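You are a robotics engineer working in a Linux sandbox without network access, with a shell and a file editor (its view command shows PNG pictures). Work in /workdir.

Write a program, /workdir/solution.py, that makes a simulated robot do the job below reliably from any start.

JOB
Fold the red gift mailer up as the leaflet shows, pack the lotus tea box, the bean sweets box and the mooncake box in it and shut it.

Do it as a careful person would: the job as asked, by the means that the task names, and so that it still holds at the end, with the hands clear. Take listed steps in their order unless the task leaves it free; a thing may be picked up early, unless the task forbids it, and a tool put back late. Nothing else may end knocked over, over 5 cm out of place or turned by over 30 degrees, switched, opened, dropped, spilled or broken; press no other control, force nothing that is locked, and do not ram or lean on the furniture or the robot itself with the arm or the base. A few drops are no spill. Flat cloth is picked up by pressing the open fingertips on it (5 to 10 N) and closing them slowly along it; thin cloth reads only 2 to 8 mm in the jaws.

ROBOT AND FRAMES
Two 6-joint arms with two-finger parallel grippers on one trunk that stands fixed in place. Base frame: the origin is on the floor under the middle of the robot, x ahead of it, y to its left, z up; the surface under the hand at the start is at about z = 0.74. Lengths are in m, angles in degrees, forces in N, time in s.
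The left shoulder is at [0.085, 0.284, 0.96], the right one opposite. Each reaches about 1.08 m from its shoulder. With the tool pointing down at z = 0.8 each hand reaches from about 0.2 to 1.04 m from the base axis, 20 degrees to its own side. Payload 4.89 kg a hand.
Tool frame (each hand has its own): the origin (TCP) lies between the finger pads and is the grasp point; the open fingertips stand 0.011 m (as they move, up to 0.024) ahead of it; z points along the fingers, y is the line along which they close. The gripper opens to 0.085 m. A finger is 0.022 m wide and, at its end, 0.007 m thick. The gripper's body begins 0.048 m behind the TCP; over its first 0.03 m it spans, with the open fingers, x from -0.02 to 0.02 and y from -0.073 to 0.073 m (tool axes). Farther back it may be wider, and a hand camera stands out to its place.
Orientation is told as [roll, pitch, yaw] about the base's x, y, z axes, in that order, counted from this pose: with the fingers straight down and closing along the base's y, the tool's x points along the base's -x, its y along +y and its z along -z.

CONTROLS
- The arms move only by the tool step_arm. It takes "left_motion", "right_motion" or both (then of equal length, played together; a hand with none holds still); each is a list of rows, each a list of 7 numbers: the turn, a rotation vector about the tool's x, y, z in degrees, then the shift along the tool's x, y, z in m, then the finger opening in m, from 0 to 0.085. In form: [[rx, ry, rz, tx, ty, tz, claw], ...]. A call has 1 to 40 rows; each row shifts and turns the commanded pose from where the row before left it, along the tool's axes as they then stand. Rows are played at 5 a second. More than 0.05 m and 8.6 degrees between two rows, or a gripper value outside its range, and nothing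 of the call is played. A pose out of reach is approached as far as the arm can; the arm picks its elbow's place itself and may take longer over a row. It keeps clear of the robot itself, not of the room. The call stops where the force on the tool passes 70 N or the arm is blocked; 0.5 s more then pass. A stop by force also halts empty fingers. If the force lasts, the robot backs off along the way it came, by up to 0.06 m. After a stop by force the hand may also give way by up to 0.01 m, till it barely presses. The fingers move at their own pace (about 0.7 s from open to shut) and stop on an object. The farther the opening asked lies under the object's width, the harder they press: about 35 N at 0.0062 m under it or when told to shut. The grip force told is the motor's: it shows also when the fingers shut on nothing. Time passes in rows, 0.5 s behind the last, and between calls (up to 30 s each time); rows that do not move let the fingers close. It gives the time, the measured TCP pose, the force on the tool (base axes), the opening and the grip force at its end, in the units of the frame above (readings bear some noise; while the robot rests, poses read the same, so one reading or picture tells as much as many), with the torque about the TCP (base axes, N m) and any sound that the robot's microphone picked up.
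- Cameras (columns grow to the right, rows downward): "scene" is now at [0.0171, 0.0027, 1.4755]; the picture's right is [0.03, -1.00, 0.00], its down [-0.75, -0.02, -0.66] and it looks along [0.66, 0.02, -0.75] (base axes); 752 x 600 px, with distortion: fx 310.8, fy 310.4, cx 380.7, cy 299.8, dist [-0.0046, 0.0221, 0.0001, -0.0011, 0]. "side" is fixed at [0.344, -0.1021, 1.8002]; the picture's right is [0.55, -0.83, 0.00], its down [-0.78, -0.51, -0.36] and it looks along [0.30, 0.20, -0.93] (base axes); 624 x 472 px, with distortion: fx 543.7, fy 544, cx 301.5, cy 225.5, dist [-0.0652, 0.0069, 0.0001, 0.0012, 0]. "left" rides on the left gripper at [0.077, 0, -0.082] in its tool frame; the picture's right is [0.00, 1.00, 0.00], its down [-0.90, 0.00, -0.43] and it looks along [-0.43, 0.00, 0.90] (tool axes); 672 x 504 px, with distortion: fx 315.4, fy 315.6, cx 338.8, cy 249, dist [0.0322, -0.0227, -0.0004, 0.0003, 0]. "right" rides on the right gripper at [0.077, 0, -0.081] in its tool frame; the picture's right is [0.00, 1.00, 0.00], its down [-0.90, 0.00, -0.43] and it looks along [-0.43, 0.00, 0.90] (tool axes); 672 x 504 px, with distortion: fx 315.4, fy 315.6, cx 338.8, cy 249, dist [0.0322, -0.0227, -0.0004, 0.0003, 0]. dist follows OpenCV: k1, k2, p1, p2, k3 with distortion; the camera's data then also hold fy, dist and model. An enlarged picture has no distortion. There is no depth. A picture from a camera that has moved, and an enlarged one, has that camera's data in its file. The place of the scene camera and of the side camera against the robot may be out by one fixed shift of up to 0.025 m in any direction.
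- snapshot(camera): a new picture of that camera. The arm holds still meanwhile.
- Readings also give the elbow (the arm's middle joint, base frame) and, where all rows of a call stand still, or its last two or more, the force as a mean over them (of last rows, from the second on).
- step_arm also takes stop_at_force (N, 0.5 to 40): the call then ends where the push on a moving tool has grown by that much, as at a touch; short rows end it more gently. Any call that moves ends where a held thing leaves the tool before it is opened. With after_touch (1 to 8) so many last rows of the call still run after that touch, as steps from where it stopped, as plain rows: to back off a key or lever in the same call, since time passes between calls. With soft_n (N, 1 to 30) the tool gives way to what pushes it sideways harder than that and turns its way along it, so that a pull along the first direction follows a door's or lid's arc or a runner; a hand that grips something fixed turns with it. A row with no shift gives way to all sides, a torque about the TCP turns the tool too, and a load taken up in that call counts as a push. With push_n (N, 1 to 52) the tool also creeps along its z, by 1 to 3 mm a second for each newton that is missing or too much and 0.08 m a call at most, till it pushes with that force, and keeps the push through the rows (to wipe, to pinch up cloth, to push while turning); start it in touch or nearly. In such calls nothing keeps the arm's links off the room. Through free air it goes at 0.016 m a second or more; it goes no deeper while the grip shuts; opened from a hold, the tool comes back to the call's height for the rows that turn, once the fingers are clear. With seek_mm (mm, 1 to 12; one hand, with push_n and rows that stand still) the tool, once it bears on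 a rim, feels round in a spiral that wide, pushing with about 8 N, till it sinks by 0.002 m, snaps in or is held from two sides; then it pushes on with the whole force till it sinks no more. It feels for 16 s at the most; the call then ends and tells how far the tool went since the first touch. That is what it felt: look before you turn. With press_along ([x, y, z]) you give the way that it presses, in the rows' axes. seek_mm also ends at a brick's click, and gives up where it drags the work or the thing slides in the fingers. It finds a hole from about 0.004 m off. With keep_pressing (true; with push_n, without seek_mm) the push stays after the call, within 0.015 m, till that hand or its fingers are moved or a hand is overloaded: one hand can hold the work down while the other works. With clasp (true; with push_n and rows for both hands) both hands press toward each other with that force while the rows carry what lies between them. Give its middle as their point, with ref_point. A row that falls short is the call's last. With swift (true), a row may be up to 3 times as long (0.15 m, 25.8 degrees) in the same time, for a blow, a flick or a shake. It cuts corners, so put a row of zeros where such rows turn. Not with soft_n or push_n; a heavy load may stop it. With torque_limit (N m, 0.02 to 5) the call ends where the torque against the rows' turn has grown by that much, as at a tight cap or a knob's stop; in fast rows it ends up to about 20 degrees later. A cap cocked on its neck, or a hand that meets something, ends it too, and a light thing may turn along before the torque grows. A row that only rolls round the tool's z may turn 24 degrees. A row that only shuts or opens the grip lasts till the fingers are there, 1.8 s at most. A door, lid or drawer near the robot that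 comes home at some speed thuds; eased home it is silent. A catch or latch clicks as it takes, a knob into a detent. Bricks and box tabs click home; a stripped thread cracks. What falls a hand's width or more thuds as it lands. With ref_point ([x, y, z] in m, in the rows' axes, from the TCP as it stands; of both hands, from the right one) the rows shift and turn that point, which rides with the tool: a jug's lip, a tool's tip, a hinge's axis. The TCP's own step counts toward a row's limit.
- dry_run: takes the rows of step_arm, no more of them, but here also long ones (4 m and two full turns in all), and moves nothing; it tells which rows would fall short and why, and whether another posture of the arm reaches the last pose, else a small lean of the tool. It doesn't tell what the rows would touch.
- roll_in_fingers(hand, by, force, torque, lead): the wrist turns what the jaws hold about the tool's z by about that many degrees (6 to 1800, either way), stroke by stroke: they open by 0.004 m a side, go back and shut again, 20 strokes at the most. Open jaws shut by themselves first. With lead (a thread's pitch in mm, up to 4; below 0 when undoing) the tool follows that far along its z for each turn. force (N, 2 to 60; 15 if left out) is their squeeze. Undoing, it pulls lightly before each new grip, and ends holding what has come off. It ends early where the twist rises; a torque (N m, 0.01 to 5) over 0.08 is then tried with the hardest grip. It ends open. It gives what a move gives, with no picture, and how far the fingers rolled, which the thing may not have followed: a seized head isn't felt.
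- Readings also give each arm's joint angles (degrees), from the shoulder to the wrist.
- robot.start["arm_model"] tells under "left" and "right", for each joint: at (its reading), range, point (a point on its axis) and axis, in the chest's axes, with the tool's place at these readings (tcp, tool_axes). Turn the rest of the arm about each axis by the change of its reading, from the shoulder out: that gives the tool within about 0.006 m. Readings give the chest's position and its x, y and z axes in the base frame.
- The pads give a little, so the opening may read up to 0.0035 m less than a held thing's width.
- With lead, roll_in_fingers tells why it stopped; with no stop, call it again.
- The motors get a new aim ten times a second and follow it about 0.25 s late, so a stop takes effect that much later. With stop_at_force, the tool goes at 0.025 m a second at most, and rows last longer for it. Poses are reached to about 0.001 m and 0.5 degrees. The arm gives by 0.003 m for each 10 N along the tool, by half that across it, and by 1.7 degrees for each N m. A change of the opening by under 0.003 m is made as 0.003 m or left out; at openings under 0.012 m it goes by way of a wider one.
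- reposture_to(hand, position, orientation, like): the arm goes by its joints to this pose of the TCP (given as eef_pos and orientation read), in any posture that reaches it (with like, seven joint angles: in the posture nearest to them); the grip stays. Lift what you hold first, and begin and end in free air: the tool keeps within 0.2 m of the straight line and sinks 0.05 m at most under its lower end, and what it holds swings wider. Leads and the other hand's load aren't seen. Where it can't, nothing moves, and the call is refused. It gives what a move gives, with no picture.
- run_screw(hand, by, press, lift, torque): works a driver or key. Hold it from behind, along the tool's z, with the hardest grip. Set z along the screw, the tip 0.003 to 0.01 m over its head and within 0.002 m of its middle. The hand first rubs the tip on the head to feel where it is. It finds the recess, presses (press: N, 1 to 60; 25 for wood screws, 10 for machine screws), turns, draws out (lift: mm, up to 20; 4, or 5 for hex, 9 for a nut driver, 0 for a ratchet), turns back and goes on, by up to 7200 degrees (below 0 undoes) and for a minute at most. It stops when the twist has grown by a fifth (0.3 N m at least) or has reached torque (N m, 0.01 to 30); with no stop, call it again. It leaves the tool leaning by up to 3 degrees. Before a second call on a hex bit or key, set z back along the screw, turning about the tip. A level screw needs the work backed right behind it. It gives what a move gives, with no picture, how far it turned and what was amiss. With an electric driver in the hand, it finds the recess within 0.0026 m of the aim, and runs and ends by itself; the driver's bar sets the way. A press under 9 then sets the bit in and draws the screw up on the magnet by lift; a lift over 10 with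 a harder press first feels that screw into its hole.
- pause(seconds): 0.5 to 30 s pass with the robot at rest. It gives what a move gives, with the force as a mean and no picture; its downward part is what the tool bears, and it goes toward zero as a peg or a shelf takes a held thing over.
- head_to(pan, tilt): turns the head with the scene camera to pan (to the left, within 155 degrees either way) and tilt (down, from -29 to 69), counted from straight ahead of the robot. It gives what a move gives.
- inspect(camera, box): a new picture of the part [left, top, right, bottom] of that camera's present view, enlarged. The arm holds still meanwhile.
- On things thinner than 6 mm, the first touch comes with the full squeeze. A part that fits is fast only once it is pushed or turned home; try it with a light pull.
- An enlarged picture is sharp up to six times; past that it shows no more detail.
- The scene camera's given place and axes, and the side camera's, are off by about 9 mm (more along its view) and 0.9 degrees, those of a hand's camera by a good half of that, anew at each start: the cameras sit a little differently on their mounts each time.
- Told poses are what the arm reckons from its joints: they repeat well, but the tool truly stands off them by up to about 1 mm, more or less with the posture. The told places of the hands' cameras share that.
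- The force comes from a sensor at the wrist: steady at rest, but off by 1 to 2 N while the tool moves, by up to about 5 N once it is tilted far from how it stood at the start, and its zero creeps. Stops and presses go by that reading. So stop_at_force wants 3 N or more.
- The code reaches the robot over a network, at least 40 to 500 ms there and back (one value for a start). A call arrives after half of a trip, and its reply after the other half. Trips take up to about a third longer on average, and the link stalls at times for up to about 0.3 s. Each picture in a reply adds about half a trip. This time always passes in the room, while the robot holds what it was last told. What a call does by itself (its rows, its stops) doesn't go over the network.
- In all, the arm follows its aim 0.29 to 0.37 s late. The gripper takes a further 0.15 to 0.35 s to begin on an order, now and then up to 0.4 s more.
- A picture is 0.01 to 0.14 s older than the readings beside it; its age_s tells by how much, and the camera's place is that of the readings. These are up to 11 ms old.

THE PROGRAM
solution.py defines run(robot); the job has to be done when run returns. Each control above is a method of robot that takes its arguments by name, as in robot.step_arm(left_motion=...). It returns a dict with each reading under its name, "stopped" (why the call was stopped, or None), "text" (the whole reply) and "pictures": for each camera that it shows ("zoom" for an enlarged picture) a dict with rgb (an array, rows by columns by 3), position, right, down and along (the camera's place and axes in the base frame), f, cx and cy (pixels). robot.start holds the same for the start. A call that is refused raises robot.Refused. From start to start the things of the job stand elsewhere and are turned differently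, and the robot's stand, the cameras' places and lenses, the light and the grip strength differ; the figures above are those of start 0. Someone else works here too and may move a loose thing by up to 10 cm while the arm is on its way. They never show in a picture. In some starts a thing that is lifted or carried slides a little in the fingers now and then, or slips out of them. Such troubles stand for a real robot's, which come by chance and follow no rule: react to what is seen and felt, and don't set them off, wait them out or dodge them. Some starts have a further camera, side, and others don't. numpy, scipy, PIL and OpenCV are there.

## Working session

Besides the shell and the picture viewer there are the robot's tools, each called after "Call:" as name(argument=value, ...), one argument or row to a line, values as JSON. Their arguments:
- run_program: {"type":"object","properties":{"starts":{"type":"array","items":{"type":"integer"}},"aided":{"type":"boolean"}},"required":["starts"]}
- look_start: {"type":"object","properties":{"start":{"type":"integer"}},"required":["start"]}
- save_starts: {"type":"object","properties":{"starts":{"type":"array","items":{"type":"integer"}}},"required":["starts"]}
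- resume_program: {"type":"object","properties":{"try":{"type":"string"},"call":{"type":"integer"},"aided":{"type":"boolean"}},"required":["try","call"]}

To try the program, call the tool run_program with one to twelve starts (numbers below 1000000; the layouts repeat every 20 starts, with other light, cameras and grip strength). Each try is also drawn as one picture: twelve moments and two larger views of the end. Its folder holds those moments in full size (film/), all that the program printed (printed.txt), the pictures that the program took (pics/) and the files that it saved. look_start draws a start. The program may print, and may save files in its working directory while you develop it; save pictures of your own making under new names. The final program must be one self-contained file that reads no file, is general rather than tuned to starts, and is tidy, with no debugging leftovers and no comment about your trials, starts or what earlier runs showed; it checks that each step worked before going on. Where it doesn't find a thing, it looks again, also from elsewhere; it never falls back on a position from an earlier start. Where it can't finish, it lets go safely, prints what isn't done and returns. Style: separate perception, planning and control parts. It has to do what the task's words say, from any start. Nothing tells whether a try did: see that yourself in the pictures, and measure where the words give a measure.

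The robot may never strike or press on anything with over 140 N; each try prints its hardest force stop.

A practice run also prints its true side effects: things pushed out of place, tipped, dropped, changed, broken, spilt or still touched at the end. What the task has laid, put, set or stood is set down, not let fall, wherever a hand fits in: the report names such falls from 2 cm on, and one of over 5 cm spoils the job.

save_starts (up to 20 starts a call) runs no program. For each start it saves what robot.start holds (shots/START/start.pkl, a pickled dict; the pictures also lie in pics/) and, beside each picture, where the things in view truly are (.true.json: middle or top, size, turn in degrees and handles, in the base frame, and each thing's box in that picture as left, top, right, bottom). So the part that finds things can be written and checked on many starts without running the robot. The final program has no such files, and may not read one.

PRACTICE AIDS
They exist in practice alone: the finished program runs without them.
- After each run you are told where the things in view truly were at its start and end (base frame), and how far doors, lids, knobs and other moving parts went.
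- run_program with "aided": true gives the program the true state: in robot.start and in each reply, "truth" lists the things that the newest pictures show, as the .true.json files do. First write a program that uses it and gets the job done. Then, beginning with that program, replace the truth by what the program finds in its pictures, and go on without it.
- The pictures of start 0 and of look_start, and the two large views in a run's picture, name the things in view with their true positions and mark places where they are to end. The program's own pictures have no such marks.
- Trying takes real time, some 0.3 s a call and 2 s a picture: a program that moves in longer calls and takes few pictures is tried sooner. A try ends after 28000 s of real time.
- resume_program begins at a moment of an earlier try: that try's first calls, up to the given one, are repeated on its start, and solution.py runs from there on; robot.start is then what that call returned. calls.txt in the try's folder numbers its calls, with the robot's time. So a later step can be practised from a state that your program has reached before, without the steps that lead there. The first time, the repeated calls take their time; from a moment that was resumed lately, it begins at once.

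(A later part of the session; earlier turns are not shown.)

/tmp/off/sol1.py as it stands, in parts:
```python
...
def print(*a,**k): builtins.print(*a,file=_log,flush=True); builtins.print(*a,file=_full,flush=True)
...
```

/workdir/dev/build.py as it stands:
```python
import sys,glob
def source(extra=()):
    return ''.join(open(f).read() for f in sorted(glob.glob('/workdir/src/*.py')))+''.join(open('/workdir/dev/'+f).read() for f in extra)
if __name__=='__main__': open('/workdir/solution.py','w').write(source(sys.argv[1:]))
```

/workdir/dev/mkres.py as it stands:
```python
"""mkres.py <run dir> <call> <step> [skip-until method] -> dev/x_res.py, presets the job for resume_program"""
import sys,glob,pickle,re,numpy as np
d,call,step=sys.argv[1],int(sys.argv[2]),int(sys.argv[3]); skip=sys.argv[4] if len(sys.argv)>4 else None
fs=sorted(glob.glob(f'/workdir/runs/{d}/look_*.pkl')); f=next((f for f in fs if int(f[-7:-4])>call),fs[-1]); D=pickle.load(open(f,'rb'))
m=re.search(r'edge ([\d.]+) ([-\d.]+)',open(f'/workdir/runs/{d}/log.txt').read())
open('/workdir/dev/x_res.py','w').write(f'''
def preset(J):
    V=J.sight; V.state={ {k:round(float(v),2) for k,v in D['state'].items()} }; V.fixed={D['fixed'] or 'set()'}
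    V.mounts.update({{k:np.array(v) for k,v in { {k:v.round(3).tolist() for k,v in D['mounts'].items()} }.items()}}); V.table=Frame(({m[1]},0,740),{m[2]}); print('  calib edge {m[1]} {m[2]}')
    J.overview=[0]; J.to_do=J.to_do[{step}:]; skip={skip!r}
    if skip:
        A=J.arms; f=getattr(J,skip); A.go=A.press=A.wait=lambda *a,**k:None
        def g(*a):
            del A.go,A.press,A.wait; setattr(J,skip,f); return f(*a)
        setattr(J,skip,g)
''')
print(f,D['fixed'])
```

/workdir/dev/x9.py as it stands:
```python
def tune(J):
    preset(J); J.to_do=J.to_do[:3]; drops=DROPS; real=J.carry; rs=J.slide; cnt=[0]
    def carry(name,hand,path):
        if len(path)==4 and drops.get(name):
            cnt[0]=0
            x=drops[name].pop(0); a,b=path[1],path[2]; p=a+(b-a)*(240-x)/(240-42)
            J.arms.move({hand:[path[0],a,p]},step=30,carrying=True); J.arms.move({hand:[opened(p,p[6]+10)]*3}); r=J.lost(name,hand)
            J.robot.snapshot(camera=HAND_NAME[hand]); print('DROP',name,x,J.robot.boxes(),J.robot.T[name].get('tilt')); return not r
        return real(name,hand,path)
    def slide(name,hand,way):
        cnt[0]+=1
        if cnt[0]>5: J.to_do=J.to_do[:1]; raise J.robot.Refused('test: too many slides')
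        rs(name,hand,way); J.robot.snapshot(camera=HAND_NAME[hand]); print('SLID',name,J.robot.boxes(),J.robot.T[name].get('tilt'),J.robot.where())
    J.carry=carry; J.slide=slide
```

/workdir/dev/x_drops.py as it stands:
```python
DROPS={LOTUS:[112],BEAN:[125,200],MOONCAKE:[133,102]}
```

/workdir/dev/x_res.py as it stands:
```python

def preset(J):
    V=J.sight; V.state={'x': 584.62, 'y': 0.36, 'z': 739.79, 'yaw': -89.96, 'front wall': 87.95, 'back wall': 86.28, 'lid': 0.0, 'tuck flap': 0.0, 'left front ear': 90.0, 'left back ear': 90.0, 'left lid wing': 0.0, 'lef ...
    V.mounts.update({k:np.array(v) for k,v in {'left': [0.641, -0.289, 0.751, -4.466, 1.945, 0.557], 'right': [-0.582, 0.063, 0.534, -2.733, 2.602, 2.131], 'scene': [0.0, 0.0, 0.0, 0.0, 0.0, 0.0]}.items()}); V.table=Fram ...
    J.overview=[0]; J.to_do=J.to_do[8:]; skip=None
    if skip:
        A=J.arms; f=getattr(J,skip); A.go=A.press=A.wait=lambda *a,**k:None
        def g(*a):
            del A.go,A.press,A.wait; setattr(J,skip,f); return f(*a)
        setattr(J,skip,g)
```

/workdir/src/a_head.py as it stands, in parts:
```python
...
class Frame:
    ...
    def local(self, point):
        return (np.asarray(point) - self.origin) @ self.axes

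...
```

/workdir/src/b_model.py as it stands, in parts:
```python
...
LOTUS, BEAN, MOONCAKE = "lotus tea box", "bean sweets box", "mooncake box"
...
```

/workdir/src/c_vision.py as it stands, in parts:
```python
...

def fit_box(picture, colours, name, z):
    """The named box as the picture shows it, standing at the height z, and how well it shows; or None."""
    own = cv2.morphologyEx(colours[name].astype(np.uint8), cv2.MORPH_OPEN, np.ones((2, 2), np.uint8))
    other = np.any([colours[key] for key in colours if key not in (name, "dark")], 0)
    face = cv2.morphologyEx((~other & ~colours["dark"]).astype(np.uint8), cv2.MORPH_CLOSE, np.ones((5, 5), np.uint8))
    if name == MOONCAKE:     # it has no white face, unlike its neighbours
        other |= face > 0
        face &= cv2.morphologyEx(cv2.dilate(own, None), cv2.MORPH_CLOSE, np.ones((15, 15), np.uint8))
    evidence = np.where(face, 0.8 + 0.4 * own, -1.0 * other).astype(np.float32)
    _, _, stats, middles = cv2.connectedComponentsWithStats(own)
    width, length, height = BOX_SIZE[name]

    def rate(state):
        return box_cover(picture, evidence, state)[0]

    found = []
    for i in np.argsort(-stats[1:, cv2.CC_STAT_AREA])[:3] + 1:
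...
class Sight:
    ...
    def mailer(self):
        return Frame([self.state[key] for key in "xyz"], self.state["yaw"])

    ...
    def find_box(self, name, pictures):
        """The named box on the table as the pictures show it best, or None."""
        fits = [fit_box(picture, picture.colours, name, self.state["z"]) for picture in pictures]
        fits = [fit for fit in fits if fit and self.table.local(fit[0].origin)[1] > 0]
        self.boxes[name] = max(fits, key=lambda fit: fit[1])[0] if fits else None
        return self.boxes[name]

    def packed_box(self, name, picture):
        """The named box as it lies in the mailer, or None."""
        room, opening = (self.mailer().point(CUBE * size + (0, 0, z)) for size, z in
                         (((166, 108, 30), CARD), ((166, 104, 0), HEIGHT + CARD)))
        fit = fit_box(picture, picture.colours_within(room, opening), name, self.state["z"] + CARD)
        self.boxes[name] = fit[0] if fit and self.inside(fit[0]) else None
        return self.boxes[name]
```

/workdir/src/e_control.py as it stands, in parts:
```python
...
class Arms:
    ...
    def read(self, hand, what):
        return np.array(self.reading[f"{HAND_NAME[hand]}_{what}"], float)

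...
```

View /tmp/v.png

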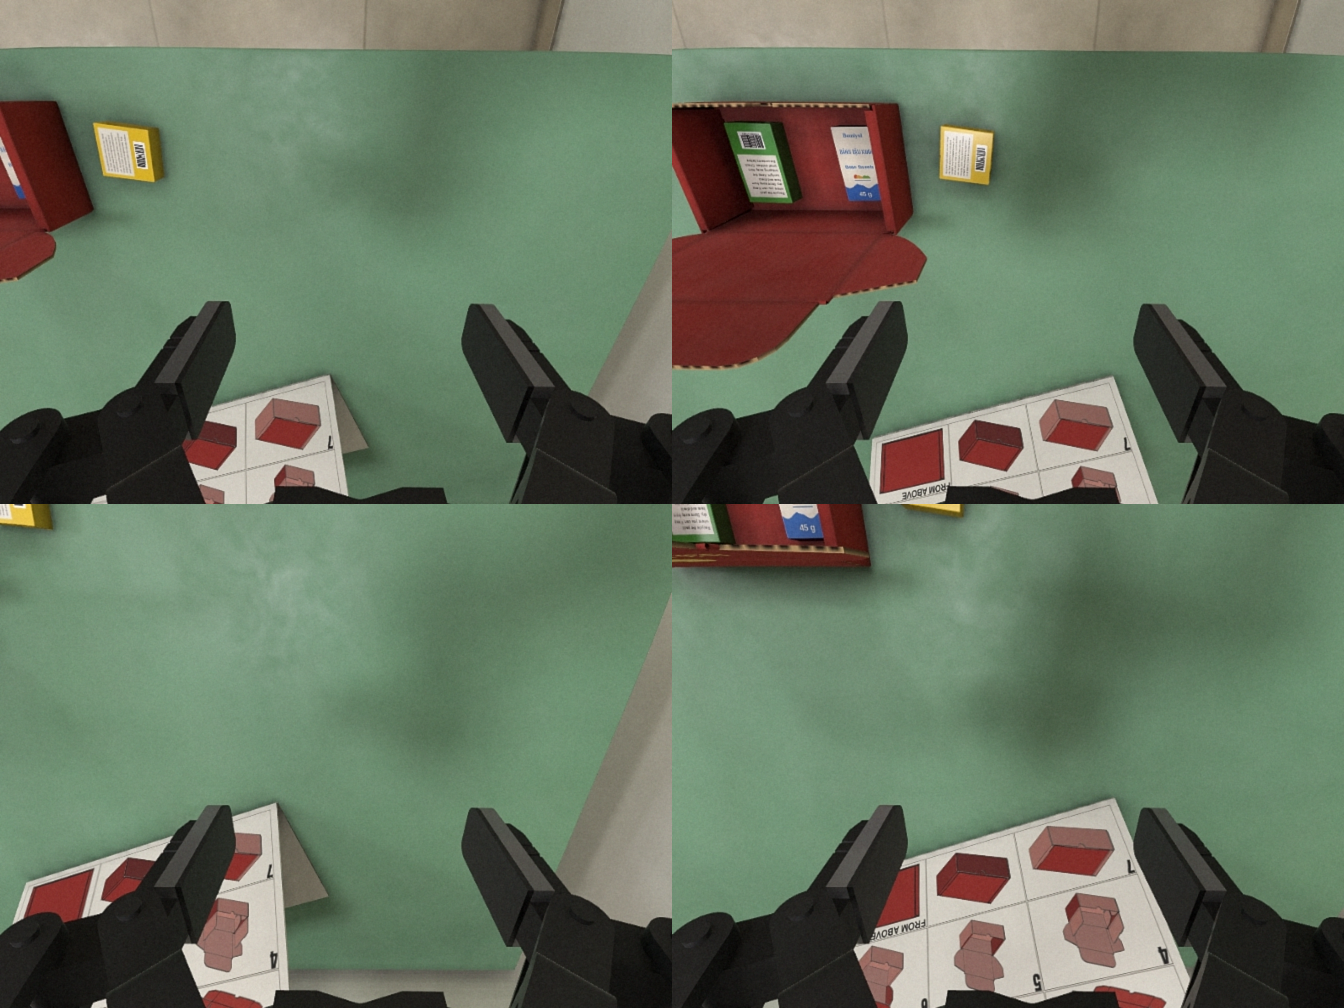

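```bash
cd /workdir; cat dev/vt.py | head -70; ls runs | tr '\n' ' ' | cut -c1-3000; ls runs/*/box_*.pkl | wc -l; nproc; df -h /workdir | tail -1
```

```text
import sys; sys.path.insert(0,'/workdir/dev')
from st import *
G=load(()); globals().update({k:v for k,v in G.items() if not k.startswith('__') and k not in('print','Sim')})
def truth_state(T):
    m=T['red gift mailer']; s={n:T.get(n,{}).get('now',0) for n in PANELS if n!='floor'}; s.update(x=m['centre'][0]*1000,y=m['centre'][1]*1000,z=740,yaw=m['yaw']); return s
def overlay(p,state,k=1,reach=3):
    m=Marks(p,state); pl=placed_panels(state); m.seek(pl,reach); im=cv2.resize(p.rgb.clip(0,255).astype(np.uint8),None,fx=k,fy=k,interpolation=cv2.INTER_CUBIC)
    e=np.abs(((m.pixels(pl)-m.targets)*m.normals).sum(1))
    for u,f,l,x in zip(m.pixels(pl),m.found,m.line,e):
        cv2.circle(im,tuple(np.round((u+.5)*k-.5).astype(int).tolist()),1,(0,0,0) if not f else (255,255,0) if x>1.5 else (0,255,255) if l else (0,0,255),-1)
    return im
def grid(ims,cols,path='/tmp/s.png'):
    ims=[cv2.resize(i,ims[0].shape[1::-1]) for i in ims]
    while len(ims)%cols: ims.append(ims[0]*0)
    cv2.imwrite(path,np.vstack([np.hstack(ims[i:i+cols]) for i in range(0,len(ims),cols)])[...,::-1])
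ab=lambda k:''.join(w[0] for w in k.split()) if ' ' in k else k
002_start10 003_start18 004_start18 005_start18 007_start18 007_start38 007_start58 008_start0 008_start18 008_start38 008_start58 008_start78 008_start98 009_start0 009_start18 009_start38 009_start58 009_start78 009_start98 010_start12 010_start3 010_start32 010_start52 011_start12 011_start23 011_start3 011_start32 012_start18 012_start38 013_start18 014_start18 015_start8 016_start18 017_start18 018_start18 019_start18 020_start18 021_start18 022_start22 022_start24 022_start25 022_start31 023_start22 023_start23 023_start25 023_start27 023_start35 023_start38 024_start23 025_start20 025_start21 025_start26 025_start28 025_start29 025_start30 025_start33 025_start34 025_start36 025_start37 025_start44 025_start72 026_start20 026_start39 026_start40 026_start41 026_start42 026_start43 026_start44 026_start45 026_start46 026_start47 026_start49 026_start51 027_start41 027_start53 027_start54 027_start56 027_start57 027_start59 027_start60 027_start61 027_start62 027_start63 027_start64 027_start65 028_start41 028_start64 029_start66 029_start67 029_start68 029_start69 029_start70 029_start71 029_start73 029_start74 030_start75 030_start76 030_start77 030_start79 030_start80 031_start100 031_start101 031_start102 031_start103 031_start104 031_start105 031_start106 031_start107 031_start108 031_start109 031_start110 031_start111 032_start105 033_start105 034_start80 035_start80 
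907
2
/dev/vda        252G  6.0G   76G   8% /
```

```bash
cd /workdir; cp -r src /tmp/src_bak9; python3 - <<'E'
p='src/c_vision.py'; s=open(p).read()
s=s.replace("""    if name == MOONCAKE:     # it has no white face, unlike its neighbours
        other |= face > 0
        face &= cv2.morphologyEx(cv2.dilate(own, None), cv2.MORPH_CLOSE, np.ones((15, 15), np.uint8))
""","""    if name == MOONCAKE:     # unlike its neighbours, it has no white but what its own colour frames
        other |= face > 0
        framed = cv2.dilate(own, None)
        face &= cv2.morphologyEx(framed, cv2.MORPH_CLOSE, np.ones((15, 15), np.uint8)) | hulls(framed)
""")
s=s.replace('''def fit_box(picture''','''def hulls(mask):
    """The mask with each of its patches filled out to its convex hull."""
    filled = np.zeros_like(mask)
    for outline in cv2.findContours(mask, cv2.RETR_EXTERNAL, cv2.CHAIN_APPROX_SIMPLE)[0]:
        cv2.fillConvexPoly(filled, cv2.convexHull(outline), 1)
    return filled


def fit_box(picture''')
open(p,'w').write(s)
E
cat > dev/bt.py <<'E'
"""regression of the mooncake fit, old source against new"""
import sys,glob,pickle,numpy as np
def load(d):
    G={}; exec(''.join(open(f).read() for f in sorted(glob.glob(d+'/*.py'))),G); return G
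old,new=load(sys.argv[1]),load('/workdir/src')
fs=[f for f in sorted(glob.glob('/workdir/runs/0[23]*/box_*.pkl')) if f.split('/')[3][:3]>='025']
n=same=0; E=[]
for f in fs:
    D=pickle.load(open(f,'rb'))
    if D['name']!='mooncake box' or 'mooncake box' not in D['truth']: continue
    t=np.array(D['truth']['mooncake box']['centre'])*1000
    for cam,data in D['pics'].items():
        if data is None or cam=='scene': continue
        res=[]
        for G in (old,new):
            V=G['Sight'](None); V.state=dict(D['state']); V.table=G['Frame']((300,0,740),-90); p=G['Picture'](cam,data,D['mounts'][cam])
            ins=np.linalg.norm(V.mailer().local(t)[:2])<60 and V.state['front wall']>45
            b=V.packed_box('mooncake box',p) if ins else V.find_box('mooncake box',[p])
            res.append(None if b is None else (round(float(np.linalg.norm((b.origin-t)[:2])),1),b.size[2]))
        n+=1
        if res[0]==res[1] or (res[0] and res[1] and abs(res[0][0]-res[1][0])<1 and res[0][1]==res[1][1]): same+=1
        else: print(f[14:],cam,'in' if ins else '',res,flush=True)
print(n,same)
E
timeout 550 python3 dev/bt.py /tmp/src_bak9
```

```text
025_start28/box_296.pkl right in [(12.0, 22), (8.5, 22)]
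025_start29/box_318.pkl left in [(5.9, 22), (7.2, 22)]
025_start29/box_318.pkl right in [(8.1, 22), (5.9, 22)]
025_start29/box_320.pkl right in [(8.1, 22), (5.9, 22)]
025_start30/box_309.pkl left in [(2.7, 22), (1.3, 22)]
025_start30/box_314.pkl right in [(16.2, 22), (13.1, 22)]
025_start33/box_290.pkl right in [(16.9, 22), (12.7, 22)]
025_start34/box_282.pkl right in [(11.3, 22), (10.1, 22)]
025_start36/box_010.pkl left  [None, (1.3, 22)]
025_start36/box_297.pkl right in [(14.7, 22), (16.4, 22)]
025_start37/box_279.pkl right in [(16.2, 22), (12.0, 22)]
025_start44/box_322.pkl right in [(16.0, 22), (14.9, 22)]
025_start72/box_300.pkl right in [(17.3, 22), (14.2, 22)]
026_start39/box_311.pkl right in [(17.9, 22), (16.6, 22)]
026_start40/box_304.pkl right in [(14.1, 22), (11.1, 22)]
026_start42/box_342.pkl right in [(16.5, 22), (12.3, 22)]
026_start44/box_315.pkl right in [(17.1, 22), (12.1, 22)]
026_start45/box_010.pkl left  [(12.3, 52), (1.5, 22)]
026_start45/box_331.pkl right in [(12.1, 22), (14.3, 22)]
026_start46/box_305.pkl right in [(17.6, 22), (16.2, 22)]
026_start47/box_273.pkl right in [(16.5, 22), (13.3, 22)]
026_start49/box_316.pkl left in [(2.4, 22), (1.4, 22)]
026_start51/box_310.pkl right in [(12.5, 22), (15.4, 22)]
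027_start41/box_304.pkl right in [(12.5, 22), (10.2, 22)]
027_start53/box_295.pkl left in [(4.2, 22), (3.2, 22)]
027_start53/box_300.pkl right in [(16.4, 22), (14.0, 22)]
027_start54/box_339.pkl right in [(13.4, 22), (11.5, 22)]
027_start56/box_010.pkl left  [(14.3, 52), (1.6, 22)]
027_start56/box_302.pkl right in [(15.7, 22), (13.7, 22)]
027_start60/box_313.pkl right in [(17.6, 22), (15.9, 22)]
027_start61/box_311.pkl right in [(6.9, 22), (8.3, 22)]
027_start63/box_307.pkl right in [(16.8, 22), (10.0, 22)]
027_start65/box_010.pkl left  [(11.4, 52), (9.5, 22)]
028_start41/box_046.pkl left  [None, (1.3, 22)]
030_start76/box_010.pkl left  [None, (1.3, 22)]
032_start105/box_010.pkl left  [(10.8, 52), (4.1, 22)]
035_start80/box_210.pkl left  [None, (9.7, 22)]
035_start80/box_216.pkl left  [None, (1.5, 22)]
035_start80/box_219.pkl left  [None, (1.8, 22)]
035_start80/box_228.pkl right  [None, (9.5, 22)]
035_start80/box_240.pkl left  [None, (1.6, 22)]
035_start80/box_243.pkl left  [None, (1.8, 22)]
035_start80/box_252.pkl right  [None, (11.6, 22)]
035_start80/box_264.pkl left  [None, (1.8, 22)]
035_start80/box_276.pkl right  [None, (10.0, 22)]
035_start80/box_288.pkl left  [None, (1.8, 22)]
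035_start80/box_291.pkl left  [None, (1.9, 22)]
035_start80/box_300.pkl right  [None, (11.2, 22)]
343 295
```

```bash
cd /workdir; grep -n "passes\|passed\|70 N\|stopped" runs/032_start105/full.txt | grep -v "as much as was asked" | cut -c1-260 | head; grep -n "stopped" runs/023_start27/full.txt | grep -v "as much as was asked" | cut -c1-260 | head; cat runs/031_start105/printed.txt | head; ls runs/032_start105 runs/033_start105 | head -30
```

```text
149:#148 t319 R 93,-7,65.7 F0,1,2 w51 @588,1,-89 rwt92 riw88 stopped in row 1 (right hand): the held thing left the tool; the commanded pose is now the measured one
156:#155 t332 L -89,3,16.3 F-0,0,-1 w3 | R 109,-5,80.5 F0,1,0 w34 @589,1,-90 riw86 stopped in row 3 (right hand): the held thing left the tool; the commanded pose is now the measured one
178:#177 t371 right wall ove: True F28 @589,1,-90 rwt92 riw88  stopped in row 1 (right hand): the held thing left the tool; the commanded pose is now the measured one stopped in row 3 (right hand): the held thing left the tool; the commanded pose is now the me
182:#180 t380 L -242,1,25.2 F0,-2,2 w10 | R 90,6,16.3 F2,1,-0 w9 @589,0,-90  stops so far: 1, the hardest at 70 N stopped in row 9 (left hand): the force on the tool passed its limit at 70 N (the readings are from after the stop); the commanded pose is now the
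183:#180 t380 left wall over: X F3 @589,0,-90   stops so far: 1, the hardest at 70 N stopped in row 9 (left hand): the force on the tool passed its limit at 70 N (the readings are from after the 
184:Could not roll the left wall over its ears: a move was cut short: stopped in row 9 (left hand): the force on the tool passed its limit at 70 N (the readings are from after the stop); the commanded pose is now the measured one
251:#246 t498 L -323,80,76.5 F1,-0,0 w36 @588,-3,-90  stops so far: 1, the hardest at 70 N stopped in row 9 (left hand): the held thing left the tool; the commanded pose is now the measured one
283:#279 t554 bean sweets bo: True F3 @588,-1,-90  l:49,-1,13,-1 b:-51,0,12,1 m:-399,-7,11,9 stops so far: 1, the hardest at 70 N stopped in row 9 (left hand): the held thing left the tool; the commanded pose is now the measured one
Could not fold up the back wall: a move was cut short: stopped in row 16 (left hand): the force on the tool passed its limit at 70 N (the readings are from after the stop); the commanded pose is now the measured one
The mooncake box slipped out of the fingers.
The mooncake box slipped out of the fingers.
Could not pack the mooncake box: the mooncake box cannot be grasped
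Stopped: the mailer cannot be made out
Not done: pack the mooncake box, fold in the left wing, fold in the right wing, fold in the tuck flap, shut the lid
runs/032_start105:
box_010.pkl
box_012.pkl
box_014.pkl
box_025.pkl
box_027.pkl
box_038.pkl
calls.txt
film
film.png
full.txt
log.txt
look_044.pkl
look_052.pkl
look_060.pkl
look_068.pkl
look_076.pkl
look_084.pkl
look_100.pkl
pics
printed.txt
solution.py

runs/033_start105:
calls.txt
film
film.png
o.txt
pics
printed.txt
```

```bash
cd /workdir; cat runs/033_start105/o.txt | cut -c1-220 | head -40; tail -5 runs/033_start105/calls.txt | cut -c1-300; sed -n 176,190p runs/032_start105/full.txt | cut -c1-200; grep -n "70 N\|limit" runs/0*/log.txt runs/0*/printed.txt | grep -v "032_\|031_start105" | cut -c1-220 | head
```

```text
t: 71.5
left_eef_pos: [0.5305, 0.1085, 0.7678]
left_orientation: [-15.0, 0.1, -0.5]
left_wrist_force: [-0.4, -2.7, 7.3]
left_wrist_torque: [-0.05, 0.05, 0.0]
left_width: 0.0088
left_grip_force: 0.0
left_joint angles: [13.3, 29.7, 0.0, 118.7, 151.6, 75.4, 13.3]
left_elbow: [0.263, 0.365, 1.3289]
right_eef_pos: [0.5292, -0.1235, 0.7669]
right_orientation: [15.5, 0.0, -0.1]
right_wrist_force: [-1.1, -0.1, 0.2]
right_wrist_torque: [0.08, -0.07, -0.01]
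right_width: 0.0
right_grip_force: 30.9
right_joint angles: [11.5, 29.0, 0.0, 120.3, 152.5, 74.8, 11.9]
right_elbow: [0.261, -0.3721, 1.332]
left joints allow a turn about the tool's z of: [180.0, -160.0]
right joints allow a turn about the tool's z of: [160.0, -180.0]
chest position: [-0.0001, 0.0003, 0.9599]
chest axes: [[1.0, -0.0001, 0.0001], [0.0001, 1.0, -0.0002], [-0.0001, 0.0002, 1.0]]
head pan, tilt: [8.1, 56.2]
stops so far: 1, the hardest at 70 N
stopped in row 16 (left hand): the force on the tool passed its limit at 70 N (the readings are from after the stop); the commanded pose is now the measured one
46 71.5 s step_arm
47 71.7 s snapshot
48 72.0 s snapshot
49 72.2 s snapshot
50 72.5 s snapshot
runs/009_start18/log.txt:4:STOP stopped in row 10 (left hand): the force on the tool passed its limit at 70 N (the readings are from after the stop); the commanded pose is now the measured one
runs/009_start18/log.txt:5:near t13.0/61 | l [24.4, -142.9, -18.9] F[-3.7, -1.3, 0.5] | r [14.4, 35.3, 8.5] F[3.8, -2.4, 9.8] ['stops so far: 1, the hardest at 70 N'] [0.0, 0.0, 1.0] -90.0 0 {}
runs/009_start18/log.txt:6:STOP stopped in row 3 (left hand): the force on the tool passed its limit at 76 N (the readings are from after the stop); the commanded pose is now the measured one
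runs/009_start18/log.txt:7:fold10 t14.4/69 | l [24.1, -143.3, -18.2] F[-3.3, -5.5, 3.2] | r [14.4, 36.3, 8.8] F[1.8, -0.6, 3.7] ['stops so far: 2, the hardest at 76 N', 'stopped in row 3 (left hand): the force on the too
runs/009_start18/log.txt:8:STOP stopped in row 3 (left hand): the force on the tool passed its limit at 78 N (the readings are from after the stop); the commanded pose is now the measured one
runs/009_start18/log.txt:9:rel-15 t15.9/77 | l [24.0, -143.2, -18.4] F[-3.6, -5.6, 3.5] | r [14.3, 36.5, 8.8] F[1.0, -0.2, 2.4] ['stops so far: 3, the hardest at 78 N', 'stopped in row 3 (left hand): the force on the too
runs/009_start18/log.txt:10:STOP stopped in row 3 (left hand): the force on the tool passed its limit at 76 N (the readings are from after the stop); the commanded pose is now the measured one
runs/009_start18/log.txt:11:fold30 t17.3/85 | l [24.0, -143.2, -18.5] F[-3.3, -5.4, 2.7] | r [14.3, 36.6, 8.8] F[1.2, -1.5, 3.8] ['stops so far: 4, the hardest at 78 N', 'stopped in row 3 (left hand): the force on the to
runs/009_start18/log.txt:12:STOP stopped in row 3 (left hand): the force on the tool passed its limit at 79 N (the readings are from after the stop); the commanded pose is now the measured one
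runs/009_start18/log.txt:13:rel-10 t18.7/92 | l [22.9, -143.4, -18.0] F[-3.8, -2.5, 1.7] | r [14.3, 36.5, 8.8] F[1.3, -0.8, 2.6] ['stops so far: 5, the hardest at 79 N', 'stopped in row 3 (left hand): the force on the to
```

```bash
cd /workdir; sed -n 170,200p runs/032_start105/full.txt | cut -c1-170; sed -n 176,184p runs/032_start105/calls.txt; grep -n "def raise_side(" -A8 runs/032_start105/solution.py; grep -n "70 N\|limit" runs/02[3-9]*/log.txt runs/03*/log.txt runs/03*/printed.txt | cut -c1-200 | head -20
```

```text
1489:    def raise_side(self, side):
1490-        """Tilt the mailer to get a finger under the side wall, lift the wall and roll it over the ears."""
1491-        arms, f, start = self.arms, self.sight.mailer().seen_from(side), under_side(8)
1492-        arms.go({side: [shifted(arms.aim[side], z=25), *f([shifted(start, x=34, z=z) for z in (90, 25)])]})
1493-        arms.go({side: f(shifted(start, x=32)), -side: f([pinching_far_side(3), pinching_far_side(6)])}, step=8)
1494-        arms.go({side: f(start)}, step=15)
1495-        arms.go({side: f([under_side(a) for a in (14, 20, 26, 32)]),
1496-                 -side: f([pinching_far_side(tilt) for tilt in (4, 2, 0, 0)])})
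1497-        for first, last in ((32, 60), (60, 90)):
runs/023_start27/log.txt:11:#180 t380 left wall over: X F3 @589,0,-90   stops so far: 1, the hardest at 70 N stopped in row 9 (left hand): the force on the tool passed its limit at 70 N (the readings 
runs/023_start27/log.txt:12:Could not roll the left wall over its ears: a move was cut short: stopped in row 9 (left hand): the force on the tool passed its limit at 70 N (the readings are from after 
runs/023_start27/log.txt:13:#209 t431 left wall over: True F8 @588,0,-90 rwt90 lfe90 lbe90 low90 lwt80 liw99  stops so far: 1, the hardest at 70 N
runs/023_start27/log.txt:14:#238 t480 lotus tea box: True F3 @588,-3,-90  l:48,-1,13,-1 b:-435,215,9,16 m:-401,-7,11,9 stops so far: 1, the hardest at 70 N
runs/023_start27/log.txt:16:#279 t554 bean sweets bo: True F3 @588,-1,-90  l:49,-1,13,-1 b:-51,0,12,1 m:-399,-7,11,9 stops so far: 1, the hardest at 70 N stopped in row 9 (left hand): the held thing l
runs/023_start27/log.txt:23:#317 t611 mooncake box: X F3 @588,-1,-90  l:49,-1,13,-1 b:-51,0,12,1 m:-2,2,14,0 stops so far: 1, the hardest at 70 N
runs/023_start27/log.txt:30:#341 t642 mooncake box: X F3 @588,-1,-90  l:49,-1,13,-1 b:-51,0,12,1 m:-2,2,14,0 stops so far: 1, the hardest at 70 N
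runs/023_start27/log.txt:37:#365 t674 mooncake box: X F3 @588,-1,-90  l:49,-1,13,-1 b:-51,0,12,1 m:-2,2,14,0 stops so far: 1, the hardest at 70 N
runs/023_start27/log.txt:44:#389 t706 mooncake box: X F3 @588,-1,-90  l:49,-1,13,-1 b:-51,0,12,1 m:-2,2,14,0 stops so far: 1, the hardest at 70 N
runs/031_start105/printed.txt:1:Could not fold up the back wall: a move was cut short: stopped in row 16 (left hand): the force on the tool passed its limit at 70 N (the readings are from after the st
```

```bash
cd /workdir; head -3 runs/035_start80/calls.txt; wc -l runs/035_start80/calls.txt; grep -n " 81[0-9]\.[0-9] s" runs/035_start80/calls.txt; ls runs/035_start80/look_*
```

```text
1 0.2 s snapshot
2 2.3 s step_arm
3 2.5 s snapshot
545 runs/035_start80/calls.txt
447:447 812.0 s step_arm
448:448 814.1 s step_arm
449:449 814.3 s snapshot
450:450 816.7 s step_arm
451:451 816.9 s snapshot
452:452 817.3 s snapshot
453:453 819.7 s step_arm
runs/035_start80/look_020.pkl
runs/035_start80/look_058.pkl
runs/035_start80/look_070.pkl
runs/035_start80/look_090.pkl
runs/035_start80/look_119.pkl
runs/035_start80/look_148.pkl
runs/035_start80/look_160.pkl
runs/035_start80/look_184.pkl
runs/035_start80/look_213.pkl
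runs/035_start80/look_233.pkl
runs/035_start80/look_257.pkl
runs/035_start80/look_281.pkl
runs/035_start80/look_305.pkl
```

```bash
cd /workdir; python3 dev/mkres.py 035_start80 210 10; cat > dev/x10.py <<'E'
def tune(J):
    preset(J)
E
python3 dev/build.py x_dev.py x_res.py x10.py
```

```text
/workdir/runs/035_start80/look_213.pkl {'left wall top', 'right inner wall', 'right back ear', 'left back ear', 'left inner wall', 'right front ear', 'left outer wall', 'right wall top', 'left front ear', 'right outer wall'}
```

Call:
resume_program(
  try="035_start80",
  call=450,
  aided=true,
)

```text
start 80: the program ran to its end; ended at 851 s after 13 calls; force stops 0; side effects: gift tea was dropped, not set down; gift sweets was dropped, not set down; lotus tea box was let fall 7 cm into its place; bean sweets box was let fall 6 cm into its place; picture: runs/036_start80/film.png
truly, at the start (base frame, m): red gift mailer middle [0.658, -0.042, 0.741], turned -13.0 degrees; lotus tea box middle [0.617, -0.332, 0.75], turned 144.0 degrees; red gift mailer inside top [0.659, -0.038, 0.743], turned -13.0 degrees; bean sweets box middle [0.698, 0.323, 0.749], turned 160.0 degrees; mooncake box middle [0.701, 0.418, 0.751], turned -164.0 degrees; red gift mailer left lid wing middle [0.596, 0.152, 0.741], turned to 0.0 degrees (shut 90.0, open 0.0); red gift mailer left front ear middle [0.526, -0.1, 0.741], turned to -0.0 degrees (shut 90.0, open 0.0); red gift mailer tuck flap middle [0.718, 0.208, 0.741], turned to -0.0 degrees (shut 90.0, open 0.0); red gift mailer left back ear middle [0.566, 0.069, 0.741], turned to 0.0 degrees (shut 90.0, open 0.0); red gift mailer front wall middle [0.638, -0.128, 0.741], turned to 0.0 degrees (shut 90.0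, open 0.0); red gift mailer lid middle [0.699, 0.127, 0.741], turned to -0.0 degrees (shut 90.0, open 0.0); red gift mailer left outer wall middle [0.536, -0.013, 0.741], turned to -0.0 degrees (shut 90.0, open 0.0); red gift mailer left wall top middle [0.503, -0.005, 0.741], turned to -0.0 degrees (shut 90.0, open 0.0); red gift mailer left inner wall middle [0.469, 0.003, 0.741], turned to -0.0 degrees (shut 90.0, open 0.0); red gift mailer back wall middle [0.679, 0.043, 0.741], turned to -0.0 degrees (shut 90.0, open 0.0); red gift mailer right front ear middle [0.75, -0.153, 0.741], turned to -0.0 degrees (shut 90.0, open 0.0)
truly, at the end (base frame, m): red gift mailer middle [0.584, 0.005, 0.741], turned -90.0 degrees; lotus tea box middle [0.57, -0.214, 0.75], turned -100.0 degrees; red gift mailer inside top [0.588, 0.005, 0.743], turned -90.0 degrees; bean sweets box middle [0.569, 0.175, 0.749], turned 90.0 degrees; mooncake box middle [0.701, 0.418, 0.751], turned -164.0 degrees; red gift mailer lid middle [0.643, 0.005, 0.859], turned to -1.1 degrees (shut 90.0, open 0.0); red gift mailer front wall middle [0.527, 0.005, 0.773], turned to 89.2 degrees (shut 90.0, open 0.0); red gift mailer right wall top middle [0.584, -0.085, 0.805], turned to 85.0 degrees (shut 90.0, open 0.0); red gift mailer back wall middle [0.641, 0.005, 0.773], turned to 89.2 degrees (shut 90.0, open 0.0); red gift mailer left wall top middle [0.585, 0.095, 0.805], turned to 82.9 degrees (shut 90.0, open 0.0); red gift mailer right inner wall middle [0.584, -0.081, 0.774], turned to 94.3 degrees (shut 90.0, open 0.0); red gift mailer tuck flap middle [0.645, 0.005, 0.942], turned to 1.3 degrees (shut 90.0, open 0.0); red gift mailer right front ear middle [0.552, -0.085, 0.772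], turned to 89.5 degrees (shut 90.0, open 0.0); red gift mailer right outer wall middle [0.584, -0.089, 0.773], turned to 89.6 degrees (shut 90.0, open 0.0); red gift mailer left inner wall middle [0.585, 0.091, 0.774], turned to 96.4 degrees (shut 90.0, open 0.0); red gift mailer right lid wing middle [0.643, -0.101, 0.86], turned to -0.6 degrees (shut 90.0, open 0.0)
truly, parts that move: red gift mailer left lid wing turns from 90 (shut) to 0 (open) degrees: 0 at the start, 0 to 0.1 on the way, 0.1 at the end; red gift mailer left front ear turns from 90 (shut) to 0 (open) degrees: -0 at the start, -0 to 89.5 on the way, 89.5 at the end; red gift mailer tuck flap turns from 90 (shut) to 0 (open) degrees: -0 at the start, -0 to 1.3 on the way, 1.3 at the end; red gift mailer left back ear turns from 90 (shut) to 0 (open) degrees: 0 at the start, 0 to 89.5 on the way, 89.5 at the end; red gift mailer front wall turns from 90 (shut) to 0 (open) degrees: 0 at the start, 0 to 89.2 on the way, 89.2 at the end; red gift mailer lid turns from 90 (shut) to 0 (open) degrees: -0 at the start, -1.1 to -0 on the way, -1.1 at the end; red gift mailer left outer wall turns from 90 (shut) to 0 (open) degrees: -0 at the start, -0 to 89.6 on the way, 89.6 at the end; red gift mailer left wall top turns from 90 (shut) to 0 (open) degrees: -0 at the start, -0 to 82.9 on the way, 82.9 at the end
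```

```bash
cd /workdir; cat runs/036_start80/log.txt | cut -c1-200 | head -20; wc -l runs/036_start80/calls.txt; sed -n 240,262p runs/036_start80/calls.txt; sed -n 240,262p runs/035_start80/calls.txt; sed -n 240,246p runs/034_start80/calls.txt
```

```text
  calib edge 481.9 -90.0
  packed lotu none
  packed bean none
#3 t816 mooncake box: False F1 @584,5,-90 lwt83 low90 liw96 lbe90 rwt85 row90 riw94 rbe90 fw89 bw89 rfe90 l:219,-14,10,-10 b:-170,-15,9,0 m:-413,117,11,16
  packed lotu none
  packed bean none
#6 t820 mooncake box: False F1 @584,5,-90 lfe90 l:219,-14,10,-10 b:-170,-15,9,0 m:-413,117,11,16
  packed lotu none
  packed bean none
#9 t825 mooncake box: False F1 @584,5,-90  l:219,-14,10,-10 b:-170,-15,9,0 m:-413,117,11,16
  packed lotu none
  packed bean none
#12 t829 mooncake box: False F1 @584,5,-90  l:219,-14,10,-10 b:-170,-15,9,0 m:-413,117,11,16
left to do 5
end -1.1 1.3
463 runs/036_start80/calls.txt
240 459.6 s step_arm
241 459.8 s snapshot
242 460.2 s snapshot
243 462.9 s step_arm
244 463.2 s snapshot
245 465.6 s step_arm
246 467.6 s step_arm
247 469.9 s step_arm
248 472.0 s step_arm
249 474.2 s step_arm
250 477.9 s step_arm
251 479.7 s step_arm
252 481.0 s step_arm
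253 481.2 s snapshot
254 483.8 s step_arm
255 485.6 s step_arm
256 485.9 s snapshot
257 488.0 s step_arm
258 488.3 s snapshot
259 488.6 s snapshot
260 491.2 s step_arm
261 491.5 s snapshot
262 491.9 s snapshot
240 459.6 s step_arm
241 459.8 s snapshot
242 460.2 s snapshot
243 462.9 s step_arm
244 463.2 s snapshot
245 465.6 s step_arm
246 467.6 s step_arm
247 469.9 s step_arm
248 472.0 s step_arm
249 474.2 s step_arm
250 477.9 s step_arm
251 479.7 s step_arm
252 481.0 s step_arm
253 481.2 s snapshot
254 483.8 s step_arm
255 485.6 s step_arm
256 485.9 s snapshot
257 488.0 s step_arm
258 488.3 s snapshot
259 488.6 s snapshot
260 491.2 s step_arm
261 491.5 s snapshot
262 491.9 s snapshot
240 459.6 s step_arm
241 459.8 s snapshot
242 460.2 s snapshot
243 462.9 s step_arm
244 463.1 s snapshot
245 464.9 s step_arm
246 467.0 s step_arm
```

```bash
cd /workdir; python3 dev/mkres.py 030_start80 239 8; echo 'DROPS={LOTUS:[106],BEAN:[100],MOONCAKE:[102,108]}' > dev/x_drops.py; python3 dev/build.py x_dev.py x_res.py x_drops.py x9.py
```

```text
/workdir/runs/030_start80/look_239.pkl {'right back ear', 'left inner wall', 'left outer wall', 'left wall top', 'right outer wall', 'right front ear', 'right wall top', 'left back ear', 'left front ear', 'right inner wall'}
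```

Call:
resume_program(
  try="030_start80",
  call=239,
  aided=true,
)

```text
start 80: the program ran to its end; ended at 827 s after 210 calls; force stops 0; side effects: none; picture: runs/037_start80/film.png
truly, at the start (base frame, m): red gift mailer middle [0.658, -0.042, 0.741], turned -13.0 degrees; lotus tea box middle [0.617, -0.332, 0.75], turned 144.0 degrees; red gift mailer inside top [0.659, -0.038, 0.743], turned -13.0 degrees; bean sweets box middle [0.698, 0.323, 0.749], turned 160.0 degrees; mooncake box middle [0.701, 0.418, 0.751], turned -164.0 degrees; red gift mailer left lid wing middle [0.596, 0.152, 0.741], turned to 0.0 degrees (shut 90.0, open 0.0); red gift mailer left front ear middle [0.526, -0.1, 0.741], turned to -0.0 degrees (shut 90.0, open 0.0); red gift mailer tuck flap middle [0.718, 0.208, 0.741], turned to -0.0 degrees (shut 90.0, open 0.0); red gift mailer left back ear middle [0.566, 0.069, 0.741], turned to 0.0 degrees (shut 90.0, open 0.0); red gift mailer front wall middle [0.638, -0.128, 0.741], turned to 0.0 degrees (shut 90.0, open 0.0); red gift mailer lid middle [0.699, 0.127, 0.741], turned to -0.0 degrees (shut 90.0, open 0.0); red gift mailer left outer wall middle [0.536, -0.013, 0.741], turned to -0.0 degrees (shut 90.0, open 0.0); red gift mailer left wall top middle [0.503, -0.005, 0.741], turned to -0.0 degrees (shut 90.0, open 0.0); red gift mailer left inner wall middle [0.469, 0.003, 0.741], turned to -0.0 degrees (shut 90.0, open 0.0); red gift mailer back wall middle [0.679, 0.043, 0.741], turned to -0.0 degrees (shut 90.0, open 0.0); red gift mailer right front ear middle [0.75, -0.153, 0.741], turned to -0.0 degrees (shut 90.0, open 0.0)
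truly, at the end (base frame, m): red gift mailer middle [0.585, -0.001, 0.741], turned -90.0 degrees; lotus tea box middle [0.585, -0.049, 0.753], turned -91.0 degrees; red gift mailer inside top [0.589, -0.001, 0.743], turned -90.0 degrees; bean sweets box middle [0.585, 0.051, 0.752], turned -89.0 degrees; mooncake box middle [0.586, 0.002, 0.754], turned -180.0 degrees; red gift mailer left lid wing middle [0.643, 0.105, 0.86], turned to 0.1 degrees (shut 90.0, open 0.0); red gift mailer right lid wing middle [0.644, -0.106, 0.86], turned to -0.6 degrees (shut 90.0, open 0.0); red gift mailer left wall top middle [0.585, 0.09, 0.805], turned to 82.9 degrees (shut 90.0, open 0.0); red gift mailer right wall top middle [0.585, -0.091, 0.805], turned to 85.0 degrees (shut 90.0, open 0.0); red gift mailer left outer wall middle [0.585, 0.093, 0.773], turned to 89.6 degrees (shut 90.0, open 0.0); red gift mailer right outer wall middle [0.585, -0.094, 0.773], turned to 89.6 degrees (shut 90.0, open 0.0); red gift mailer left inner wall middle [0.585, 0.086, 0.774], turned to 96.4 degrees (shut 90.0, open 0.0); red gift mailer right inner wall middle [0.585, -0.087, 0.774], turned to 94.3 degrees (shut 90.0, open 0.0); red gift mailer left back ear middle [0.616, 0.09, 0.772], turned to 89.5 degrees (shut 90.0, open 0.0); red gift mailer right back ear middle [0.617, -0.091, 0.772], turned to 89.5 degrees (shut 90.0, open 0.0); red gift mailer tuck flap middle [0.646, 0.0, 0.942], turned to 1.3 degrees (shut 90.0, open 0.0)
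truly, parts that move: red gift mailer left lid wing turns from 90 (shut) to 0 (open) degrees: 0 at the start, 0 to 0.1 on the way, 0.1 at the end; red gift mailer left front ear turns from 90 (shut) to 0 (open) degrees: -0 at the start, -0 to 89.5 on the way, 89.5 at the end; red gift mailer tuck flap turns from 90 (shut) to 0 (open) degrees: -0 at the start, -0 to 1.3 on the way, 1.3 at the end; red gift mailer left back ear turns from 90 (shut) to 0 (open) degrees: 0 at the start, 0 to 89.5 on the way, 89.5 at the end; red gift mailer front wall turns from 90 (shut) to 0 (open) degrees: 0 at the start, 0 to 89.3 on the way, 89.3 at the end; red gift mailer lid turns from 90 (shut) to 0 (open) degrees: -0 at the start, -1.1 to -0 on the way, -1 at the end; red gift mailer left outer wall turns from 90 (shut) to 0 (open) degrees: -0 at the start, -0 to 89.6 on the way, 89.6 at the end; red gift mailer left wall top turns from 90 (shut) to 0 (open) degrees: -0 at the start, -0 to 82.9 on the way, 82.9 at the end
```

```bash
cd /workdir; cat runs/037_start80/log.txt | cut -c1-170
```

```text
  calib edge 481.9 -90.0
The lotus tea box slipped out of the fingers.
DROP lotus tea box 106 l:162,-14,10,-5 b:-380,-4,9,0 m:-418,116,11,16 180
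  packed lotu none
SLID lotus tea box l:162,-14,10,-5 b:-380,-4,9,0 m:-418,116,11,16 180 @585,0,-90
  box lotu [ 571. -275.  740.] 85 (45, 80, 20) err [   0.4 -112.8]
  box lotu [ 572. -275.  740.] 85 (45, 80, 20) err [   1.1 -112.7]
#61 t557 lotus tea box: True F8 @585,-1,-90 rwt85 lwt83 row90 low90 riw94 liw96 rbe90 lbe90 bw89 fw89 rfe90 lfe90 l:49,-0,13,-1 b:-381,-4,9,0 m:-419,116,11,16 stopped in 
The bean sweets box slipped out of the fingers.
DROP bean sweets box 100 l:48,-0,13,-1 b:-133,-11,9,10 m:-420,116,11,16 180
  packed bean none
SLID bean sweets box l:48,-0,13,-1 b:-274,-11,9,11 m:-420,116,11,16 180 @585,-2,-90
#122 t658 bean sweets bo: True F6 @585,0,-90  l:49,-0,13,-1 b:-51,0,12,1 m:-418,116,11,16 stopped in row 10 (left hand): the force on the tool changed by as much as was a
The mooncake box slipped out of the fingers.
DROP mooncake box 102 l:49,-0,13,-1 b:-51,0,12,1 m:-102,-7,87,0 0
  packed moon none
  box moon [581. 157. 740.] 10 (52, 52, 22) err [ 3.  55.4]
SLID mooncake box l:48,-0,13,-1 b:-52,0,12,1 m:-275,-4,11,11 180 @585,-1,-90
The mooncake box slipped out of the fingers.
DROP mooncake box 108 l:48,-0,13,-1 b:-52,0,12,1 m:-146,-22,11,10 0
  packed moon none
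SLID mooncake box l:48,-0,13,-1 b:-52,0,12,1 m:-277,-22,11,11 0 @585,-1,-90
#209 t805 mooncake box: True F7 @585,-1,-90  l:48,-0,13,-1 b:-52,0,12,1 m:-3,1,14,0 stopped in row 10 (left hand): the force on the tool changed by as much as was asked; 
left to do 0
end -1.0 1.3
```

```bash
cd /workdir; cp -r src /tmp/src_bak10; python3 dev/build.py; cp solution.py /tmp/sol_038.py; awk 'length>120' solution.py; python3 -m pyflakes solution.py 2>&1 | head; python3 - <<'E'
import ast,re
s=open('/workdir/solution.py').read(); t=ast.parse(s)
names=[n.name for n in ast.walk(t) if isinstance(n,(ast.FunctionDef,ast.ClassDef))]+[x.id for n in t.body if isinstance(n,ast.Assign) for tg in n.targets for x in ast.walk(tg) if isinstance(x,ast.Name)]
print([n for n in names if len(re.findall(r'\b'+n+r'\b',s))<2])
print(re.findall(r'open\(|truth|pickle|import .*',s))
E
grep -n "#" solution.py | cut -c1-130 | head -60
```

```text
python3.13: No module named pyflakes
['__call__']
['import cached_property, partial', 'import cv2', 'import numpy as np', 'import Rotation']
54:# ---------------------------------------------------------------- hand poses
55:#
56:# A pose is [x, y, z, camera, lean x, lean y, gap]: the point midway between the
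57:# fingertips, the azimuth of the hand's camera side, the angles by which the hand's
58:# body leans toward x and toward y, and the opening.
157:# --------------------------------------------------------- the mailer's model
161:HAND_ROOM = 235      # how far to the side of the mailer's middle the open hand clears its walls and wings
176:        marks = [(p, normal) for p, normal in marks if abs(p[0]) > 14 or p[1] > -110]    # not at the thumb notch
255:# ---------------------------------------------------------------- perception
257:TABLE_TINT = (-0.23, -0.27)    # logarithms of its red and its blue over its green
275:        evidence = np.where(self.redness > 0.2, 1, -0.7 * (green > 60)).astype(np.float32)   # a dark hand hides things
416:        pale = np.abs(rim_normals[:, 1]) > 0.5     # cuts across the flutes are cream, cuts along them red
575:    if name == MOONCAKE:     # unlike its neighbours, it has no white but what its own colour frames
622:        self.fixed = set()       # creases that are locked in place
708:# ------------------------------------------------------------------ planning
709:#
710:# Poses at the mailer are planned in its own frame and for its right side.  Card springs
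711:# back by about a third, so each crease is folded well past the angle that it is to keep.
717:OVERHANG = 42                # of the front wall over the table's edge, where a finger gets under it
718:OUTER_FACE = 72              # of the packed boxes, which leaves the lid's wings room beside them
719:FIST = 12                    # half the thickness of the shut fingers, at a box's height
720:NEARLY_UPRIGHT = (7.6, 3.6)  # leans of the front and the back wall for which the fingers on their ears aim
721:EAR_STROKE = 6.6             # how much lower these fingers are sent, as the arm and the card give
722:WING_PEAKS = (156, 164)      # to which a wing is folded at first, and again if it springs back too far
915:    give = blend(angle, (-10, 0), (20, 16), (55, 16), (95, 6), (125, 0))     # of the lid, pulled forward
936:    give = blend(tuck, (60, 0), (100, 3.5))                                  # of the arms and the back wall
947:# ------------------------------------------------------------------- control
949:CAMERA_AZIMUTH_FROM = {LEFT: -30, RIGHT: -330}   # each wrist turns through 360 degrees from here
958:        self.clicks = 0          # heard during the step in hand
1056:            lagging = any(abs(path[i + 1][6] - path[i][6]) > 25 for path in paths.values())    # the fingers do
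1075:# ----------------------------------------------------------------------- job
1082:        self.overview = []       # pictures of the whole table
1083:        self.failures = 0        # of the step in hand
1084:        self.load = None         # the hand that holds a box, and the pose in which it took it
1133:    # -- looking
1191:    # -- boxes
1406:    # -- folding
1569:            arms.grip(-side, 13)     # lets the front wall settle out of the way
```

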